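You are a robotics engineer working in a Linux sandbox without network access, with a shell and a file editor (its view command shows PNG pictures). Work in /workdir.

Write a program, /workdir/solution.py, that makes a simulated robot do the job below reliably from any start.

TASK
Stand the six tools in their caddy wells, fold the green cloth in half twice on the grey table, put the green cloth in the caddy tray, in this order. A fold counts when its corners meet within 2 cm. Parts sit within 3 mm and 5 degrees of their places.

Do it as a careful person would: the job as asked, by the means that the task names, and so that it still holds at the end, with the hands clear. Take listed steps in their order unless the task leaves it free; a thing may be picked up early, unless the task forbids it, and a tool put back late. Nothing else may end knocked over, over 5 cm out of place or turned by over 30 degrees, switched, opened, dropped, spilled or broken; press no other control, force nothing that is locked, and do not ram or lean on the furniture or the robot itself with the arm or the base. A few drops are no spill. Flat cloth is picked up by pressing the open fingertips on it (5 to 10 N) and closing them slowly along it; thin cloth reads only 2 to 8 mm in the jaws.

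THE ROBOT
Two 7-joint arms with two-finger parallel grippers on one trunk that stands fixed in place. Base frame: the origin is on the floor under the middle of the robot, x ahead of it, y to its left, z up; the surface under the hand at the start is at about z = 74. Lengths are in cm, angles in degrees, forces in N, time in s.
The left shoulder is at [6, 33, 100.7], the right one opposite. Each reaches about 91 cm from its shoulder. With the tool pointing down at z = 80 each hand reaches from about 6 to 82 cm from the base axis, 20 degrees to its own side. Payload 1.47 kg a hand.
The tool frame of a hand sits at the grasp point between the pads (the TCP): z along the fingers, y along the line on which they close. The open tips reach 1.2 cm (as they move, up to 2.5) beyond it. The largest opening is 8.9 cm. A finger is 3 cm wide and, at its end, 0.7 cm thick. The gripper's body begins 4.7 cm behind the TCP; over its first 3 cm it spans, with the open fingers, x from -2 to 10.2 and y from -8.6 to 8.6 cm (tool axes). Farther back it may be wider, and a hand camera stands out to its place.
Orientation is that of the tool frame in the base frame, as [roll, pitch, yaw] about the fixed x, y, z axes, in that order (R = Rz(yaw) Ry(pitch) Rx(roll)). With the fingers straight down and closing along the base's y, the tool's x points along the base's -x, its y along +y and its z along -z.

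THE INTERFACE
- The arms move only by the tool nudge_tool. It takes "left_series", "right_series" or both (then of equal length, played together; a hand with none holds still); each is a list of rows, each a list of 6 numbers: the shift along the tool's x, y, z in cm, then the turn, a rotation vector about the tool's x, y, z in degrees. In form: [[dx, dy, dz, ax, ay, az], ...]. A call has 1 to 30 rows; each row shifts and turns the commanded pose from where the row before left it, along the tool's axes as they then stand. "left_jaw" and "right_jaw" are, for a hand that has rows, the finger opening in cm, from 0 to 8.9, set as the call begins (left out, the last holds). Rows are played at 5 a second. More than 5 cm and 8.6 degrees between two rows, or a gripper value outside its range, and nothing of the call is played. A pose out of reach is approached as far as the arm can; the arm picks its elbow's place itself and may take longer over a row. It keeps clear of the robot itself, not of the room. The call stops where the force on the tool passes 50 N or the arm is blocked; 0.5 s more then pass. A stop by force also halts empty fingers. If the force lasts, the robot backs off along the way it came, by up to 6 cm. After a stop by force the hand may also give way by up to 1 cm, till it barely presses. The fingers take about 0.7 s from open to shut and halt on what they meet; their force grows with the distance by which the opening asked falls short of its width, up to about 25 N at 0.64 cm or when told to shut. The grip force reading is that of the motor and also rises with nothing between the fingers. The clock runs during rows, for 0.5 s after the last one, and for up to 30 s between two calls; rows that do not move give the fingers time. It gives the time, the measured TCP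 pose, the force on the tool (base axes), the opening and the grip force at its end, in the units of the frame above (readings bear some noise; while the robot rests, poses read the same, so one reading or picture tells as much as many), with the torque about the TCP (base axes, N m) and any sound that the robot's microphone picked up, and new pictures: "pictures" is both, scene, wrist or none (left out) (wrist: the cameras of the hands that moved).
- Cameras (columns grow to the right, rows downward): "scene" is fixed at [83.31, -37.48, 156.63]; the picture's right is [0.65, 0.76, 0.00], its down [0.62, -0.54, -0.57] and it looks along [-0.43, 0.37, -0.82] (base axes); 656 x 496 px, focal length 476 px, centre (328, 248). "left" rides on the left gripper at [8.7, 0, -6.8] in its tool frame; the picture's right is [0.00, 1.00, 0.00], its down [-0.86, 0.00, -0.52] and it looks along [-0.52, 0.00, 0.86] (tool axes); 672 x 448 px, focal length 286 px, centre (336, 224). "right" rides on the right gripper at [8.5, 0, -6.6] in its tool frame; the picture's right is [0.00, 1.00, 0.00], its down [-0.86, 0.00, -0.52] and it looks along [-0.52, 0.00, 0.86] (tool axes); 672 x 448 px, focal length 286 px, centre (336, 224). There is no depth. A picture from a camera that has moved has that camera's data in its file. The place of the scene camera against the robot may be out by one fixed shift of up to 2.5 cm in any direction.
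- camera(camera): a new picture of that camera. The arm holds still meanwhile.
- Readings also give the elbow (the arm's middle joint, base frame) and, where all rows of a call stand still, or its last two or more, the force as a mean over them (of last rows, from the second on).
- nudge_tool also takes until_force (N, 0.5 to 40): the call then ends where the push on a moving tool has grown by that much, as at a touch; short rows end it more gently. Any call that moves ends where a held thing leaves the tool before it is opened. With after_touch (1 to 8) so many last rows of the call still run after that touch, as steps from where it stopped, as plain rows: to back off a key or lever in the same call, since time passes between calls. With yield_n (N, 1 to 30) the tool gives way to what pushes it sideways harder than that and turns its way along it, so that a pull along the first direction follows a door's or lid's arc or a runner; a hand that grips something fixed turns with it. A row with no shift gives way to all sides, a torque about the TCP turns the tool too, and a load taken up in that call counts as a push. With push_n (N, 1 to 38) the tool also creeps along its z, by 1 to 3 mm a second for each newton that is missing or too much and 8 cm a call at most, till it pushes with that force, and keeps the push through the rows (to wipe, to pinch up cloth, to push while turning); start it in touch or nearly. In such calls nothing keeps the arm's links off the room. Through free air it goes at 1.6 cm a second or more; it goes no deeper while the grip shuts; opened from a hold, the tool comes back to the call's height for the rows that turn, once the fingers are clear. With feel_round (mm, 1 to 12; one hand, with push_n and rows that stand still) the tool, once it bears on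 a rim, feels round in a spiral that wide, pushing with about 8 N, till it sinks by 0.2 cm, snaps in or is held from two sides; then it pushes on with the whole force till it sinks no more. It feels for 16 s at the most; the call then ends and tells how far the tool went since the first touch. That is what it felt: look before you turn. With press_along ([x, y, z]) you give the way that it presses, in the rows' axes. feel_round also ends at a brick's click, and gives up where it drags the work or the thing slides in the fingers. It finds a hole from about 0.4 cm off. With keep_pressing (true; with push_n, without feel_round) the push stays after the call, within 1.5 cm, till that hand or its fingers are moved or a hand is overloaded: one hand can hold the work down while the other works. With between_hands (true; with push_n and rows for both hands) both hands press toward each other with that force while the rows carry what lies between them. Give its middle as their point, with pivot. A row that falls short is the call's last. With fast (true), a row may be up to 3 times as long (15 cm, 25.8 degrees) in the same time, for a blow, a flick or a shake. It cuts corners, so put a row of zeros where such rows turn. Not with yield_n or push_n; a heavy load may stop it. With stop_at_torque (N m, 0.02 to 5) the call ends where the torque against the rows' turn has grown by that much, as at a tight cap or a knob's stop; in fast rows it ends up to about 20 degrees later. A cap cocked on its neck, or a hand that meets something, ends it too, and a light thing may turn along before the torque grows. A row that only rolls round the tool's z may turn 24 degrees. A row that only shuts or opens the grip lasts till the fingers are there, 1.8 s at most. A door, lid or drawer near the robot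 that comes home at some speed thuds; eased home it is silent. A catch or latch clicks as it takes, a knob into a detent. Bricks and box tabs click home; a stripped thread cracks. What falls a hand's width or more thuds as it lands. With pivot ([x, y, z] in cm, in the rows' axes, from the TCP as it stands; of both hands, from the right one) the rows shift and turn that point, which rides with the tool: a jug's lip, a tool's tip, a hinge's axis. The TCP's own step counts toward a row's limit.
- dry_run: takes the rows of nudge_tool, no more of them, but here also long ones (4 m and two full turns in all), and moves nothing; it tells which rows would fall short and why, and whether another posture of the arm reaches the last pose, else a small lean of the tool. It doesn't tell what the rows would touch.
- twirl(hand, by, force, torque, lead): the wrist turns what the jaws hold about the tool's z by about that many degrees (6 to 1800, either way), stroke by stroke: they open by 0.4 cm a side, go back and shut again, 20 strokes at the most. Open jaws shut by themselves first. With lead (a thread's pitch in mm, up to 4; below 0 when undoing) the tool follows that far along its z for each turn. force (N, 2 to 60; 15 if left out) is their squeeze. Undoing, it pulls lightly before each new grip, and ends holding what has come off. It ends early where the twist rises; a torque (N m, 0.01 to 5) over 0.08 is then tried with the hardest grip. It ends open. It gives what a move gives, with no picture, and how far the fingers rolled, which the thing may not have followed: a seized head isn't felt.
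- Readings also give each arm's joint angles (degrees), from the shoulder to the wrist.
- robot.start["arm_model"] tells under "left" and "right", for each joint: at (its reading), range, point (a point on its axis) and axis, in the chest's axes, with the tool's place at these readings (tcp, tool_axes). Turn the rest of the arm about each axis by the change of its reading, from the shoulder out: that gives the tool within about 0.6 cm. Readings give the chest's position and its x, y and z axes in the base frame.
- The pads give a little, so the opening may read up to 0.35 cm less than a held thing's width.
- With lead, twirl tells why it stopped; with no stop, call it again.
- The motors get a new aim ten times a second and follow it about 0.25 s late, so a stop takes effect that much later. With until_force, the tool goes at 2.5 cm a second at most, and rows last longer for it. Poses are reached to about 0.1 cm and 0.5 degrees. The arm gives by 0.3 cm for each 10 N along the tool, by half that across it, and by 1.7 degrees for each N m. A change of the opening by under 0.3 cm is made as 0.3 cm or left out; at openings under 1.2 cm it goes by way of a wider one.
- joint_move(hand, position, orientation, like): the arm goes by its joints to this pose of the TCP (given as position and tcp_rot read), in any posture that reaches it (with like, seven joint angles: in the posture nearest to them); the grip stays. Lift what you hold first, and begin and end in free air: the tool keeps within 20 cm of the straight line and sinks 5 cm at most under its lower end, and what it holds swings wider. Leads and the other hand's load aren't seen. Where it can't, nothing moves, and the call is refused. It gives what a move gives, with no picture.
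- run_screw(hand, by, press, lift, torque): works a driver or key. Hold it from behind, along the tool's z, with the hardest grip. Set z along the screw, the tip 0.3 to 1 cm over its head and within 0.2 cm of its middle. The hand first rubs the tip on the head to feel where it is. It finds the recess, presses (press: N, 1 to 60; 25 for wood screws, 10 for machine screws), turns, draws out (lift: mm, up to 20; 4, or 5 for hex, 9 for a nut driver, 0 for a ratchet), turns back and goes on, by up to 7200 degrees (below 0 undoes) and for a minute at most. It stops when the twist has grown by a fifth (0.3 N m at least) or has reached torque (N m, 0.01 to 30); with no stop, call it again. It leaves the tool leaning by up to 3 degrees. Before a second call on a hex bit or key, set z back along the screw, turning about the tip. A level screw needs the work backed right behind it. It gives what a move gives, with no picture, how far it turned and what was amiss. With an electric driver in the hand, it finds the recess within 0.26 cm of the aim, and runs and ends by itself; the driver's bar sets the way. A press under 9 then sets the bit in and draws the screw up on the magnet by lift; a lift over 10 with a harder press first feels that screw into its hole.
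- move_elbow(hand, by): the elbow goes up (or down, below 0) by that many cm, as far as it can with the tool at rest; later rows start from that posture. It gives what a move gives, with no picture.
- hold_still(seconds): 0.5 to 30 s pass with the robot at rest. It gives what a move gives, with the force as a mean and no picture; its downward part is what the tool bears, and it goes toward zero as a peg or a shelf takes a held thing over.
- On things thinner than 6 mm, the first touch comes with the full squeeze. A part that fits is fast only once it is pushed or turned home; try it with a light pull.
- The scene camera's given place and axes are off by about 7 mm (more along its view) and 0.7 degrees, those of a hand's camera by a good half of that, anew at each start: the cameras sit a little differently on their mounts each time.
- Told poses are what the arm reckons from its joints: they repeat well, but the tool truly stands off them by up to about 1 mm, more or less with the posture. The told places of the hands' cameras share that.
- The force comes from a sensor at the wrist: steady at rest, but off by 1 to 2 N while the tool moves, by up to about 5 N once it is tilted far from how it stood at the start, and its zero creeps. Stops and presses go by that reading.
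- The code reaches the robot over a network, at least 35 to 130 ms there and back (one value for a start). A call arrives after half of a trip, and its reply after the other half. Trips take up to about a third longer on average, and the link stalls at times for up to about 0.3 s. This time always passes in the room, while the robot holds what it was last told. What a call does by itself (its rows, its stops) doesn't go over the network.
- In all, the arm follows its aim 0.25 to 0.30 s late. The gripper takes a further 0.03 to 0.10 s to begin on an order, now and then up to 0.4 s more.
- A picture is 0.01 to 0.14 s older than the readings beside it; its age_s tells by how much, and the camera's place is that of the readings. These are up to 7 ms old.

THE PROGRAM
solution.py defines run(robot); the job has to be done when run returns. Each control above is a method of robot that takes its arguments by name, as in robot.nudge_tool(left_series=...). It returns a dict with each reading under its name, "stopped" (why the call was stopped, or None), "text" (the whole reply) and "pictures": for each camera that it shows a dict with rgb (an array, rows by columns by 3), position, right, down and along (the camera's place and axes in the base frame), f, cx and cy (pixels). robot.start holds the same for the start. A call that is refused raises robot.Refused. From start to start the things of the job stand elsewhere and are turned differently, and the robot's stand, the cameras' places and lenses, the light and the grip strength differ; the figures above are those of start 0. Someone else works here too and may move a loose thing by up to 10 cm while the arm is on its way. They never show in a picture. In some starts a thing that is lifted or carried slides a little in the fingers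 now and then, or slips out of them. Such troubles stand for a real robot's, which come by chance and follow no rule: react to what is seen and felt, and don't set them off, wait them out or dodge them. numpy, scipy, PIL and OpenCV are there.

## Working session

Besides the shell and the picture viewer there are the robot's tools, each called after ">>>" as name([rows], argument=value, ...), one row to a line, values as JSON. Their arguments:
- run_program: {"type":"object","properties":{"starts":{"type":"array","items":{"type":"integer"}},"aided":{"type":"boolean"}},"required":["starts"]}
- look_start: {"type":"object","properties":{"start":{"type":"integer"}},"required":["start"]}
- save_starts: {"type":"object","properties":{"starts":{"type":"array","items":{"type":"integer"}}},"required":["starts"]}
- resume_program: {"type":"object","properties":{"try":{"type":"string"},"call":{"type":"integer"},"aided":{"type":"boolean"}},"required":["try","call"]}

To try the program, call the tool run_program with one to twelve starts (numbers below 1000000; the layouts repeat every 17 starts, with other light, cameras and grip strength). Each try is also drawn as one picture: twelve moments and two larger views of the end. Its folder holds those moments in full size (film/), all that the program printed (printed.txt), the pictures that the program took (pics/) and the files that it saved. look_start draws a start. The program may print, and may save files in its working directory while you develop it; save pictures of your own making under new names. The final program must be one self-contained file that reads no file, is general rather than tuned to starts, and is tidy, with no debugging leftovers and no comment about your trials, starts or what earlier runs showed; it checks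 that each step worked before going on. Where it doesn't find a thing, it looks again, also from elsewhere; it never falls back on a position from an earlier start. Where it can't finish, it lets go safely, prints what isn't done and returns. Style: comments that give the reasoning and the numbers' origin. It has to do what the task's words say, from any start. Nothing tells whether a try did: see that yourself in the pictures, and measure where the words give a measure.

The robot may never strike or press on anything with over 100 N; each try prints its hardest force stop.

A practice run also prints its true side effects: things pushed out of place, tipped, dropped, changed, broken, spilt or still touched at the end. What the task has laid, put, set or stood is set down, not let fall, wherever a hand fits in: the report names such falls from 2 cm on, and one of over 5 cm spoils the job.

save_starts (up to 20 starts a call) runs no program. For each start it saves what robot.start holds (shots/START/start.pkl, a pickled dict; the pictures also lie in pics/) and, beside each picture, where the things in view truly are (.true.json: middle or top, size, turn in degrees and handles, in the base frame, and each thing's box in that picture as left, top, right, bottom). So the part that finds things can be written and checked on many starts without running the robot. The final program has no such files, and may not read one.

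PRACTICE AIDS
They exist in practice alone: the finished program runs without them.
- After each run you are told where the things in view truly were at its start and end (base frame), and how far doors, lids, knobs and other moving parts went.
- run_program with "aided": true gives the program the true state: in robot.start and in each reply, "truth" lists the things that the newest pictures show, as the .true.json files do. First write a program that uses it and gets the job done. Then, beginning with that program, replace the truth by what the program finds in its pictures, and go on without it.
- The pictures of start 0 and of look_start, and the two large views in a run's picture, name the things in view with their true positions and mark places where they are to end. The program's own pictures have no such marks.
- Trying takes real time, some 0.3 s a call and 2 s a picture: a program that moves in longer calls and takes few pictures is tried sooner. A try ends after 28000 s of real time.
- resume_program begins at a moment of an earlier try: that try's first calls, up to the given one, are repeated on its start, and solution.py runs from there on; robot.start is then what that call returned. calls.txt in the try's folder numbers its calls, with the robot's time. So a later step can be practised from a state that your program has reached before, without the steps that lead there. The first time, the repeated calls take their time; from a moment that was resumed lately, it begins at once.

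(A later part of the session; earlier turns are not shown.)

```bash
cd /workdir && ls && wc -l src/*.py && cat src/cloth_do.py
```

```text
dev
pics
runs
shots
solution.py
src
src_014
src_025
src_029
start0
viz
  157 src/caddy.py
  576 src/cloth_do.py
  152 src/cloth_see.py
  224 src/motion.py
  225 src/tool_do.py
  179 src/tool_see.py
  111 src/view.py
  115 src/work.py
 1739 total


# ---------------------------------------------------------------------------
# Handling the cloth
# ---------------------------------------------------------------------------

AHEAD = np.array([1.0, 0.0])
RIGHT = np.array([0.0, -1.0])
LAY_YAWS = {"left": (0, 180), "right": (-330, -160)}  # the cameras keep off the caddy
STAND_BY = pose((34, 14), 102, 90)


class ClothHands:
    """Pinching, carrying and letting go, in the free part of the table to the right of the caddy."""

    def __init__(self, place):
        self.place, self.arms = place, place.arms
        self.held = {}  # for each hand that holds the cloth, the opening from which it pinched
        self.measure_room()
        self.where = np.array([45.0, self.line - 18])  # where to look for the cloth
        self.laid_at = None                            # the x of the side that was held last

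    def measure_room(self):
        """The cloth is laid ahead of x = start and to the right of y = line.

        The left hand has to pass the caddy 3 cm inside that line, leaning over it where its arm is too short.
        """
        place = self.place
        corners = place.caddy.corners()
        rim = np.vstack([np.linspace(a, b, 20) for a, b in zip(corners, np.roll(corners, 1, axis=0))])
        self.balls = np.vstack([np.c_[on_level(rim, RIM - 0.5), np.full(len(rim), 0.5)]]
                               + [tool.balls() for tool in place.tools if tool.foot is not None])
        self.start = max(place.table.near + 4, 25)
        self.line = min(corners[:, 1].min() - 2.8, -11)
        while min(hand_clearance(in_reach("left", pose((x, self.line - 3), TABLE + 1, yaw)), 3, self.balls)
                  for x in self.start + np.arange(0, 36, 2) for yaw in (0, 90, 180)) < 1.2:
            self.line -= 0.5
        log('work area', self.start, self.line)  # DEV

    def look(self, folds=0):
        """The cloth's outline from straight above, by the right hand's camera; whole, if that can be had."""
        place, z = self.place, (112.0, 104.0, 98.0)[folds]
        elsewhere = [(45, self.line - 22), place.caddy.middle, (62, self.line - 22), (42, self.line - 45)]
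        for attempt in range(6):
            outside = place.caddy.outside(self.where)
            if outside < 6 or self.where[1] > -12:
                place.park("left")
            elif self.arms.pose("left")[1] < STAND_BY[1] - 3:
                place.go(left=place.way_to("left", STAND_BY))
            view = place.look("right", aimed(on_level(self.where, TABLE), z, -180, tilt=18, off=17))
            outline = Outline(view, (TABLE if outside > 0 else FLOOR) + 0.12 * 2 ** folds)
            if outline.area > 40:
                self.where = outline.middle
                if outline.whole or attempt >= 2:
                    return outline
                z = min(z + 6, 118)
            elif elsewhere:
                self.where, z = np.array(elsewhere.pop(0)), 114
        raise GiveUp("I can't find the cloth")

    def was_held(self, point):
        return self.laid_at is not None and abs(point[0] - self.laid_at) < 6

    def pinch_pose(self, hand, point, closing, opening, partner=None, level=TABLE, shift=(0, 0)):
        """The best pose for a pinch at the point that closes along the heading: its merit, and the pose.

        Out of easy reach the hand leans, but only about the closing line, so that both fingers
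        bear on the cloth; they do so with their inner corners then. `partner` is the other
        hand's point, and `shift` how far this one is to slide.
        """
        side = towards(closing + 90)
        side *= np.sign(side @ (point - SHOULDER[hand][:2]))
        options = []
        for turn in (90, -90):
            yaw, room = free_yaw(hand, point, closing + turn)
            for lean in range(0, 30, 2):
                p = pose(point + 1.3 * min(lean / 6, 1) * side, level, yaw, lean * side)
                if reach_left_over(hand, p) > 1:
                    break
            way = np.linspace(p, p + pose(shift, 0, 0), 1 + int(np.linalg.norm(shift)))
            clearance = min(hand_clearance(q, opening, self.balls) for q in way)
            merit = -0.08 * lean - 0.15 * max(35 - room, 0) - 10 * max(0.8 - clearance, 0)
            merit -= 5 * max(1 - reach_left_over(hand, p), 0) + 5 * max(1 - self.place.table.inside(point), 0)
            merit -= 2 * max(18.5 - dist(point - 8.6 * towards(yaw), SHOULDER[OTHER[hand]][:2]), 0)  # the camera's room
            if partner is not None:
                # Neither the camera nor the forearm may come near the other hand.
                merit -= 0.4 * max(19 - dist(point - 8 * towards(yaw), partner), 0)
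                arm = np.linspace(SHOULDER[hand][:2], point, 20)
                merit -= 0.7 * max(15 - np.linalg.norm(arm - partner, axis=1).min(), 0)
                yaw += wrap(-90 - heading(SIDE[hand] * (partner - point)))
            # To come side by side with the other, the hand shouldn't have to twist the cloth.
            options.append((merit - 0.01 * abs(yaw - np.clip(yaw, *LAY_YAWS[hand])), p))
        return max(options, key=lambda option: option[0])

    def touch_down(self, poses, before, opening):
        """Set the open fingers on the cloth at the poses (by hand), if it still lies as the outline `before` shows."""
        place = self.place
        between, ways = np.mean([p[:2] for p in poses.values()], axis=0), {}
        for hand, p in poses.items():
            # Two hands do their turning 7 cm farther out, where their cameras can't meet.
            out = pose(p[:2] + 7 * unit(p[:2] - between), CLEAR, p[3], p[4:])
            way = place.way_to(hand, out)
            ways[hand] = [in_reach(hand, q, 1) for q in (way[0], way[-1], at_height(p, CLEAR), at_height(p, TABLE + 11))]
        place.go(**ways, jaw=opening, rest=1, look=True)
        for hand, p in poses.items():
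            log('  same', hand, before.agreement(Outline(place.view(hand), before.z), p[:2]))  # DEV
            if before.agreement(Outline(place.view(hand), before.z), p[:2]) < 0.75:
                raise Setback("the cloth isn't where it was")
        DEV_pinch(self, poses)  # DEV
        self.sink(poses, opening)

    def sink(self, poses, opening):
        arms = self.arms
        over = {hand: at_height(p, p[2] + 2.5) for hand, p in poses.items()}
        arms.move(**over, jaw=opening, step=1.5, until_force=4)
        if any(dist(arms.pose(hand)[:2], p[:2]) > 0.6 or arms.pose(hand)[2] > p[2] + 3.5 for hand, p in over.items()):
            raise Setback("a hand doesn't get to the cloth")
        arms.move(**{hand: at_height(p, p[2] - 0.5) for hand, p in poses.items()}, step=0.45, until_force=3)

    def slide(self, shifts, push):
        """Move the hands over the table while they press on it."""
        self.arms.move(**{hand: self.arms.pose(hand) + pose(shift, 0, 0) for hand, shift in shifts.items()},
                       step=0.6, push_n=push)

    def pinch(self, poses, before, tries, slack=None, slowly=False):
        """Pinch the cloth up, with each (opening, push) of the tries in turn till the fingers hold it.

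        Empty fingers shut to under 0.15 cm; cloth keeps them 0.2 or more apart.
        With `slack`, each hand first slides that far.
        """
        arms = self.arms
        self.touch_down(poses, before, tries[0][0])
        for attempt, (opening, push) in enumerate(tries):
            if attempt:
                self.sink(poses, opening)
            arms.stay(poses, 2, push_n=push)
            if slack:
                self.slide({hand: slack[hand] for hand in poses}, push)
            for jaw in (*np.arange(opening - 0.5, 1.4, -0.5 if slowly else -OPEN)[not slowly:], 0):
                arms.stay(poses, 1, jaw=jaw, push_n=push)
            log('  GRIP', opening, push, *[arms.gap(hand) for hand in poses])  # DEV
            missed = {hand: p for hand, p in poses.items() if arms.gap(hand) < 0.18}
            self.held.update({hand: opening for hand in poses if hand not in missed})
            if missed:
                # Opened on the cloth, the fingers spread out again what they've gathered.
                arms.stay(missed, 1, jaw=opening, push_n=push)
            arms.move(**{hand: at_height(arms.pose(hand), p[2] + 1.5) for hand, p in poses.items()}, step=1)
            poses = missed
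            if not missed:
                return
        if self.held:
            self.press_open(6)
        self.rise(missed)
        raise Setback("the fingers missed the cloth")

    def carry(self, **move):
        """A move with the cloth in the fingers."""
        self.place.go(**move)
        self.check_grip()

    def check_grip(self):
        if any(self.arms.gap(hand) < 0.09 for hand in self.held):
            raise Setback("the cloth slipped out")

    def rise(self, hands):
        self.arms.move(**{hand: in_reach(hand, self.arms.pose(hand) + pose((0, 0), 4, 0), 1) for hand in hands}, step=1.5)

    def release(self, way=np.zeros(2), opening=3.0):
        """Open, draw the fingers off the cloth along `way`, and rise."""
        hands, self.held = list(self.held), {}
        if hands:
            self.arms.stay(hands, jaw=opening)
            self.arms.move(**{hand: in_reach(hand, self.arms.pose(hand) + pose(way, 0.2, 0), 1) for hand in hands}, step=1.5)
            self.rise(hands)

    def press_open(self, push, strokes=None):
        """Let go by undoing the pinch: the fingers open while they bear on the cloth, and may stroke it flat."""
        arms, held = self.arms, self.held
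        arms.move(**{hand: at_height(arms.pose(hand), TABLE - 0.5) for hand in held}, step=0.45, until_force=1.5)
        arms.stay(held, 1, push_n=push)
        arms.stay(held, 1, jaw=max(held.values()), push_n=push)
        self.held = {}
        if strokes:
            self.slide(strokes, 2)
        self.rise(held)

    def put_down(self):
        """After a setback: set down what is still held, so that it doesn't fall, and let go."""
        arms, ways = self.arms, {}
        for hand in self.held:
            p = arms.pose(hand)
            if p[2] > TABLE + 4 and arms.gap(hand) > 0.09:
                xy = np.array([self.start + 6, self.line - 5 - 15 * (hand == "right" and len(ways))])
                high = TABLE + 44 if self.place.caddy.outside(p[:2]) < 4 else p[2]
                # It sinks with a drag toward the robot, so that it isn't crumpled.
                ways[hand] = [in_reach(hand, pose(*way, p[3]))
                              for way in ((p, high), (xy + 20 * AHEAD + 3 * RIGHT, high), (xy, TABLE + 2))]
                self.where, self.laid_at = xy + 10 * AHEAD, None
        if len(ways) == 1:
            empty = OTHER[next(iter(ways))]
            arms.move(**{empty: self.place.way_to(empty, PARKED[empty])})
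        if ways:
            arms.move(**ways, step=3)
        self.release()

    def lift_side_by_side(self, x, y, z, spare):
        """Bring the left hand up to x, y, z and the right one beside it, `spare` closer; returns their yaws."""
        left, right = self.arms.pose("left"), self.arms.pose("right")
        apart, turn = dist(left[:2], right[:2]), wrap(-90 - heading(right[:2] - left[:2]))
        yaws = {hand: np.clip(p[3] + turn, *LAY_YAWS[hand]) for hand, p in zip(HANDS, (left, right))}
        ways = {"left": [], "right": []}
        for share, rise in ((0, 0.3), (0.25, 0.7), (0.5, 1), (0.75, 1), (1, 1)):
            xy = left[:2] + share * ((x, y) - left[:2])
            # The robot keeps its hands 19.5 cm apart.
            reach = max(apart - spare, min(apart, 20)) * towards(-90 - (1 - share) * turn)
            for hand, p, point in zip(HANDS, (left, right), (xy, xy + reach)):
                there = pose(point, p[2] + rise * (z - p[2]), p[3] + share * (yaws[hand] - p[3]))
                ways[hand].append(in_reach(hand, there))
        self.carry(**ways, step=3, rest=1)
        return yaws

    def lay(self, ends, yaws, way, path, step):
        """Carry the cloth along a path of (distance from the hands' ends along `way`, height, lean)."""
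        ways = {hand: [in_reach(hand, pose(xy + on * way, z, yaws[hand], -lean * way)) for on, z, lean in path]
                for hand, xy in ends.items()}
        self.carry(**{hand: poses[0] for hand, poses in ways.items()}, step=3, rest=2)
        DEV_hang(self, path[0][1] < TABLE + 20)  # DEV
        self.carry(**{hand: poses[1:] for hand, poses in ways.items()}, step=step)

    def shift_into_reach(self, outline, point):
        """The least shift of the cloth, on the free table, that lets the left hand work upright at the point."""
        shifts = np.array(list(itertools.product(np.arange(-30, 31, 1.5), repeat=2)))
        edge, there = outline.points[::10] + shifts[:, None], point + shifts
        swept = np.min([self.place.caddy.outside(edge - share * shifts[:, None]).min(axis=1) for share in (0, 0.3, 0.6)], axis=0)
        trouble = np.maximum([np.linalg.norm(there - SHOULDER["left"][:2], axis=1) - 70,
                              5 - self.place.caddy.outside(there),
                              30 * (min(2, self.place.caddy.outside(outline.points).min()) - swept),
                              3 * (2 - self.place.table.inside(edge).min(axis=1)),
                              3 * (edge[..., 0].max(axis=1) - self.start - 42)], 0)
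        return shifts[np.argmin(np.linalg.norm(shifts, axis=1) + 4 * trouble.sum(axis=0))]

    def drag(self, outline, shift):
        """Slide the cloth over the table under two fingers, which press near the edge that leads."""
        way, options = unit(shift), []
        for on, aside in itertools.product(np.arange(-4, 24, 1.5), (0, -3, 3)):
            point = outline.centre + on * way + aside * across(way)
            if outline.covers(point + 2.8 * towards(np.arange(0, 360, 45)).T).all():
                options.append((on - abs(aside), point))
        for _, point in sorted(options, key=lambda option: -option[0]):
            merit, p = self.pinch_pose("right", point, heading(way) + 90, 3, shift=shift)
            if merit > -3:
                log('  DRAG', shift)  # DEV
                self.touch_down({"right": p}, outline, 3)
                self.arms.stay(["right"], 2, push_n=5)
                self.slide({"right": shift}, 5)
                self.rise(["right"])
                self.where, self.laid_at = outline.middle + shift, self.laid_at and self.laid_at + shift[0]
                return True
        return False


# ---------------------------------------------------------------------------
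# Spreading the cloth
#
# Cloth that hangs and is then laid down with a drag lies flat, and its own
# corners trail. So the heap is lifted by two tips and laid, then by the side
< truncated lines 288-347 >
        self.hands, self.arms = hands, hands.arms
        self.chance = np.random.default_rng(0)
        self.widest, self.luck, self.drags = 0.0, 0.0, 0

    def step(self, outline):
        """Lay the cloth out once more, or first bring it to where both hands can."""
        # Lays that open it no further may keep the same fold in it, so then the choice is varied.
        self.luck = 0.0 if outline.area > self.widest + 30 else min(self.luck + 0.25, 1.5)
        self.widest = max(self.widest, outline.area)
        hold, poses, shift = self.choose(outline)
        self.drags = self.drags + 1 if shift is not None else 0
        if shift is not None and self.hands.drag(outline, shift):
            return
        if shift is not None or hold is None:
            self.fetch(outline)
        else:
            self.lay_out(outline, hold, poses)

    def choose(self, outline):
        """The hold that promises most, its poses, and the shift that the cloth needs first, if any."""
        hands, options = self.hands, []
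        on_caddy = hands.place.caddy.outside(outline.points).min() < -3
        for a, b in itertools.permutations([] if on_caddy else outline.corners, 2):
            if dist(a.point, b.point) > 19 and abs(wrap(heading(b.point - a.point) + 100)) < 100:
                hold = Hold(hands, outline, a, b)
                worth = hold.worth + self.luck * self.chance.normal()
                least, ease, poses = hold.plan()
                if least > -4:
                    options.append((worth + ease, hold, poses, None))
                if ease < -2 and self.drags < 2:
                    shift = hands.shift_into_reach(outline, poses["left"][:2])
                    least, ease, poses = hold.plan(shift)
                    if least > -4 and np.linalg.norm(shift) > 2:
                        options.append((worth + ease - 1.5 - 0.05 * np.linalg.norm(shift), hold, poses, shift))
        for o in sorted(options, key=lambda o: -o[0])[:3]: log('  hold', '%.1f' % o[0], o[1].tips['left'].point, o[1].tips['right'].point, o[1].by_side, '%.1f' % o[1].worth, o[3])  # DEV
        return max(options, key=lambda option: option[0], default=(0, None, None, None))[1:]

    def lay_out(self, outline, hold, poses):
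        """Hang the cloth taut between the hands and lay it away from the robot or toward it."""
        hands, arms = self.hands, self.arms
        if hold.by_side:
            # The inner fingers would pull the edge taut between them and slip, so it's given slack.
            hands.pinch(poses, outline, ((3.2, 6), (4.2, 8)), slack={hand: 1.2 * SIDE[hand] * hold.along for hand in HANDS})
        else:
            hands.pinch(poses, outline, ON_A_HEAP)
        overhang = 5.2 if hold.by_side else 3.0
        # Held by a side it's laid the same way up, else that side would stay turned over.
        way = -1 if hold.by_side and hold.inward @ across(hold.along) > 0 else 1
        y = hands.line - overhang
        yaws = hands.lift_side_by_side(hands.start + (4 if way > 0 else 22), y, TABLE + 35, 0.5 if hold.by_side else 2)
        wide = arms.pose("right")
        wide[1] = y - 44
        arms.move(right=wide, step=0.35, until_force=1.5)
        hands.check_grip()
        apart = dist(arms.pose("left")[:3], arms.pose("right")[:3]) - 0.6
        # Held along a side it hangs 30 cm deep, held across (38 cm apart) 22 cm. Then it
        # will lie as a triangle, and the left hand has to get at its corner again.
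        hang = np.interp(apart, (31, 38), (29.5, 23))
        way = -1 if apart > 28.5 else way
        way = getattr(self, 'force_way', None) or way  # DEV
        log('STRETCH', apart, arms.gap('left'), arms.gap('right'), way, 'side' if hold.by_side else 'tips')  # DEV
        x = hands.start + (hang + 4) * (way > 0)
        path = [(-hang - 4, hang + 2), (-hang - 1, hang - 1), (-hang / 2, hang / 2 - 0.5), (0, 3.3)]
        ends = {"left": np.array([x, y]), "right": np.array([x, y - apart])}
        hands.lay(ends, yaws, way * AHEAD, [(on, TABLE + z, 0) for on, z in path], step=2.5)
        # Each corner sticks down out of its pinch. It's set down with a move toward the other hand, so that it's laid outward.
        landing = ((SWAY, {"left": 0.8, "right": 3.3}), (0, {"left": 0.6, "right": 0.6}))
        hands.carry(**{hand: [in_reach(hand, pose(ends[hand] + sway * RIGHT, TABLE + z[hand], yaws[hand])) for sway, z in landing]
                       for hand in HANDS}, step=1)
        hands.press_open(3, {hand: 1.5 * way * AHEAD - SIDE[hand] * (overhang - 2.7) * RIGHT for hand in HANDS})
        hands.where, hands.laid_at = np.array([x - way * hang / 2, y - apart / 2]), x

    def fetch(self, outline):
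        """With the right hand alone, lift the cloth by a tip and draw it out toward the left hand."""
        hands, caddy, options = self.hands, self.hands.place.caddy, []
        spots = [(tip.point + 3 * tip.inward, tip.inward, min(tip.doubt, 3)) for tip in outline.corners]
        spots += [(edge + 3 * unit(outline.centre - edge), outline.centre - edge, 6) for edge in outline.points[::20]]
        for point, inward, doubt in spots:
            level = caddy.level(point)
            if outline.covers(point) and all(caddy.level(point + 3 * way) == level for way in towards(np.arange(0, 360, 45)).T):
                for turn in (90, 50, 130):
                    merit, p = hands.pinch_pose("right", point, heading(inward) + turn, 4.2, level=level)
                    if merit > -4:
                        options.append((merit - doubt + 0.5 * self.chance.normal(), p))
        if not options:
            raise GiveUp("I can't get at the cloth")
        p = max(options, key=lambda option: option[0])[1]
        log('  FETCH')  # DEV
        hands.place.park("left")
        hands.pinch({"right": p}, outline, ON_A_HEAP)
        # By a corner it hangs 42 cm deep.
        hands.carry(right=in_reach("right", at_height(p, TABLE + 45)), step=3)
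        end = np.array([hands.start + 7, hands.line - 4])
        hands.lay({"right": end}, {"right": np.clip(p[3], -300, -240)}, -RIGHT,
                  [(-40, TABLE + 45, 0), (-40, TABLE + 39, 0), (-20, TABLE + 17, 0), (-2, TABLE + 2, 0), (0, TABLE + 1, 0)], step=3)
        hands.press_open(3)
        hands.where, hands.laid_at, self.widest = end + 18 * RIGHT, None, 0.0


# ---------------------------------------------------------------------------
# Folding the cloth and putting it in the tray
#
# Lifted by its middle line, the cloth's halves hang together; laid down with a
# drag, their corners trail together.
# ---------------------------------------------------------------------------

STEPS = 40


class ClothWork:
    def __init__(self, place):
        self.place, self.arms = place, place.arms
        self.hands = ClothHands(place)
        self.spreading = Spreading(self.hands)
        self.folds, self.fold_way = 0, RIGHT  # the folds made so far, and the way that the last one faces
        self.allowed = 0.9                    # the flaw (cm) with which the cloth counts as lying open

    def middle_line(self, outline):
        """The middles of the left and right sides, if the cloth lies open."""
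        if outline.area < 0.92 * CLOTH ** 2:
            return None
        box = outline.box(RIGHT)
        log('  square', np.array([heading(box.way), box.length, box.width, box.misfit]), *DEV_square(self, box.middle, box.way))  # DEV
        if max(abs(box.length - CLOTH), abs(box.width - CLOTH)) > 1.5 or box.misfit > 2.5:
            return None
        # A corner that is turned over is blunt, or it shortens a side, as a ripple does.
        corners, blunt = map(np.array, zip(*(box.corner(*ends) for ends in ((-1, -1), (-1, 1), (1, 1), (1, -1)))))
        sides = np.linalg.norm(corners - np.roll(corners, -1, axis=0), axis=1)
        log('   flaw', sides, blunt, self.allowed)  # DEV
        if max(CLOTH - sides.min(), 1.3 * blunt.max()) > self.allowed:
            self.allowed += 0.2
            return None
        ends = []
        for side, (near, far) in ((-1, corners[:2, 1]), (1, corners[:1:-1, 1])):
            # Ripples lie where it was held, so the middle is reckoned from the end that trailed.
            held = sum(end * self.hands.was_held(box.to_base((0, end * box.width / 2))) for end in (-1, 1))
            along = (near + far) / 2 + 0.3 + 0.45 * held * max(CLOTH - (far - near), 0)
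            ends.append(box.to_base((box.edge(0, side, along, 2.5), along)))
        return ends

    def lay_fold(self, ends, yaws, way):
        """Lay the hanging halves along `way`, so that the hands end at `ends`, and let go.

        They hang 14 cm. An 8 cm drag on their edges turns both backward, and the lean tips the fold over forward.
        """
        path = ((-26, 17.5, 0), (-25, 14.2, 0), (-17, 12.3, 0), (-13.5, 11, 0), (-2, 1.8, 20), (0, 0.8, 20))
        self.hands.lay(ends, yaws, way, [(on, TABLE + z, lean) for on, z, lean in path], step=2)
        self.hands.release(2.5 * way, opening=1.5)
        self.hands.where, self.hands.laid_at = np.mean(list(ends.values()), axis=0) - 7 * way, None
        self.folds, self.fold_way = self.folds + 1, way

    def fold_once(self, outline, ends):
        """Both hands lift the middle line by its ends."""
        hands, line = self.hands, unit(ends[1] - ends[0])
        merits, poses = zip(*(hands.pinch_pose(hand, end + 1.3 * SIDE[hand] * line, heading(line) + 90, 4.5, other)
                              for hand, end, other in zip(HANDS, ends, ends[::-1])))
        log('  fold merits', merits)  # DEV
        if min(merits) < -2.5:
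            shift = hands.shift_into_reach(outline, ends[0])
            if np.linalg.norm(shift) < 1 or not hands.drag(outline, shift):
                self.spreading.step(outline)
            return
        self.allowed += 1  # a pinch that misses leaves a harmless ripple
        hands.pinch(dict(zip(HANDS, poses)), outline, [FOLD1], slowly=True)
        self.allowed -= 1
        apart = dist(self.arms.pose("left")[:2], self.arms.pose("right")[:2]) - 0.2
        x, y = max(hands.start + 6, 35), hands.line - 3
        yaws = hands.lift_side_by_side(x + 26, y, TABLE + 17.5, spare=0.2)
        self.lay_fold({"left": np.array([x, y]), "right": np.array([x, y - apart])}, yaws, -AHEAD)
        hands.laid_at = x

    def fold_again(self, outline, box):
        """The doubled cloth is stiff enough to hang square from one pinch in its middle.

        There the fingers would often slide the upper layer alone. At the fold they get both,
        so a pinch there first raises a ridge across the cloth, and then the ridge is taken.
        """
        hands, arms = self.hands, self.arms
        way = across(box.way) * np.sign(across(box.way) @ RIGHT)
        middle = box.middle + BIAS * way
        at_fold = middle + (box.length / 2 - 1.2) * box.way
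        p = hands.pinch_pose("right", at_fold, heading(way), RIDGE)[1]
        DEV_catch(self, box, None)  # DEV
        hands.pinch({"right": p}, outline, [(RIDGE, 6)], slowly=True)
        DEV_catch(self, box, 'ridge')  # DEV
        arms.stay(["right"], jaw=4.5)
        # The ridge sinks toward the open edge, and the hand leans to stand square to it.
        arms.move(right=[pose(middle, TABLE + z, p[3], LEAN * box.way) for z in (1.5, HOVER)], step=1.5, look=True)
        arms.stay(["right"], 1, jaw=0)
        log('  GRIP', RIDGE, LEAN, arms.gap('right'))  # DEV
        hands.carry(right=pose(middle, TABLE + 3, p[3], LEAN * box.way), step=1)
        DEV_catch(self, box, 'squeeze')  # DEV
        hands.carry(right=pose(middle, TABLE + 17.5, p[3]), step=2)
        self.lay_fold({"right": box.middle + 15 * way}, {"right": p[3]}, way)

    def put_in_tray(self, outline, box):
        """Lift the folded cloth by its last fold, which holds all four layers, and lay it in the tray."""
        place, hands, caddy = self.place, self.hands, self.place.caddy
        tray = caddy.to_base(TRAY_MIDDLE)
        # One finger stands 5 cm in from the fold and the other on the table beside it.
        point = box.to_base((box.edge(0, 1, 0, 3) - 2.3, 0))
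        # It hangs 13 cm deep and is drawn in over a wall, which turns its lower edge back as the table would.
        path = ((-12.5, 17.5), (-12.5, 14.2), (-6, 12), (3, 3.8), (5.6, 2.8), (5, 1.3))
        options = []
        for drawn, turn in itertools.product(caddy.yaw + np.array([0, 90, 180]), (90, -90)):
            grip_yaw, grip_room = free_yaw("right", point, heading(box.way) + turn)
            yaw, room = free_yaw("right", tray, drawn + turn)
            poses = [in_reach("right", pose(tray + on * towards(drawn), FLOOR + z, yaw), 1.5) for on, z in path]
            clearance = min(hand_clearance(p, 6, hands.balls) for p in poses + [at_height(poses[-1], FLOOR)])
            merit = 3 * min(clearance, 0.6) + 0.1 * (min(room, 35) + min(grip_room, 35)) - 0.003 * abs(yaw - grip_yaw)
            options.append((merit - 0.2 * np.linalg.norm(poses[-1][4:]), pose(point, TABLE, grip_yaw), poses, towards(drawn)))
        log('  tray merits', np.array([o[0] for o in options]))  # DEV
        _, grip, poses, way = max(options, key=lambda option: option[0])
        place.park("left")
        hands.pinch({"right": grip}, outline, ((6, 6), (6.5, 8)))
        high = CLEAR + 14
        hands.carry(right=[at_height(grip, TABLE + 3), pose(point - 8 * box.way, TABLE + 18, grip[3])], step=2)
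        hands.carry(right=[at_height(self.arms.pose("right"), high), in_reach("right", at_height(poses[0], high)), poses[0]],
                    step=2.5, turn=5, rest=2, look=True)
        log('** hang', DEV_meet(self))  # DEV
        hands.carry(right=poses[1:], step=1.5)
        hands.press_open(6)
        hands.where, self.fold_way = tray, way

    def well_folded(self, box):
        """Corners that don't meet make the outline longer than half the cloth, or less square."""
        return box.length < 17 and abs(box.width - (31.7, 16)[self.folds - 1]) < 1 and box.misfit < 1.6

    def run(self):
        for _ in range(STEPS):
            try:
                outline = self.hands.look(self.folds)
                box = outline.box(self.fold_way)
                DEV_state(self, outline, box)  # DEV
                if self.folds and not self.well_folded(box):
                    self.folds = 0
                elif self.folds == 2 and self.place.caddy.outside(box.middle) < 0:
                    return
                elif self.folds == 2:
                    self.put_in_tray(outline, box)
                elif self.folds == 1:
                    self.fold_again(outline, box)
                elif (ends := self.middle_line(outline)) is not None:
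                    self.fold_once(outline, ends)
                else:
                    self.spreading.step(outline)
            except Setback as setback:
                log('SETBACK', setback)  # DEV
                self.hands.put_down()
        raise GiveUp("the cloth won't lie as it should")
```

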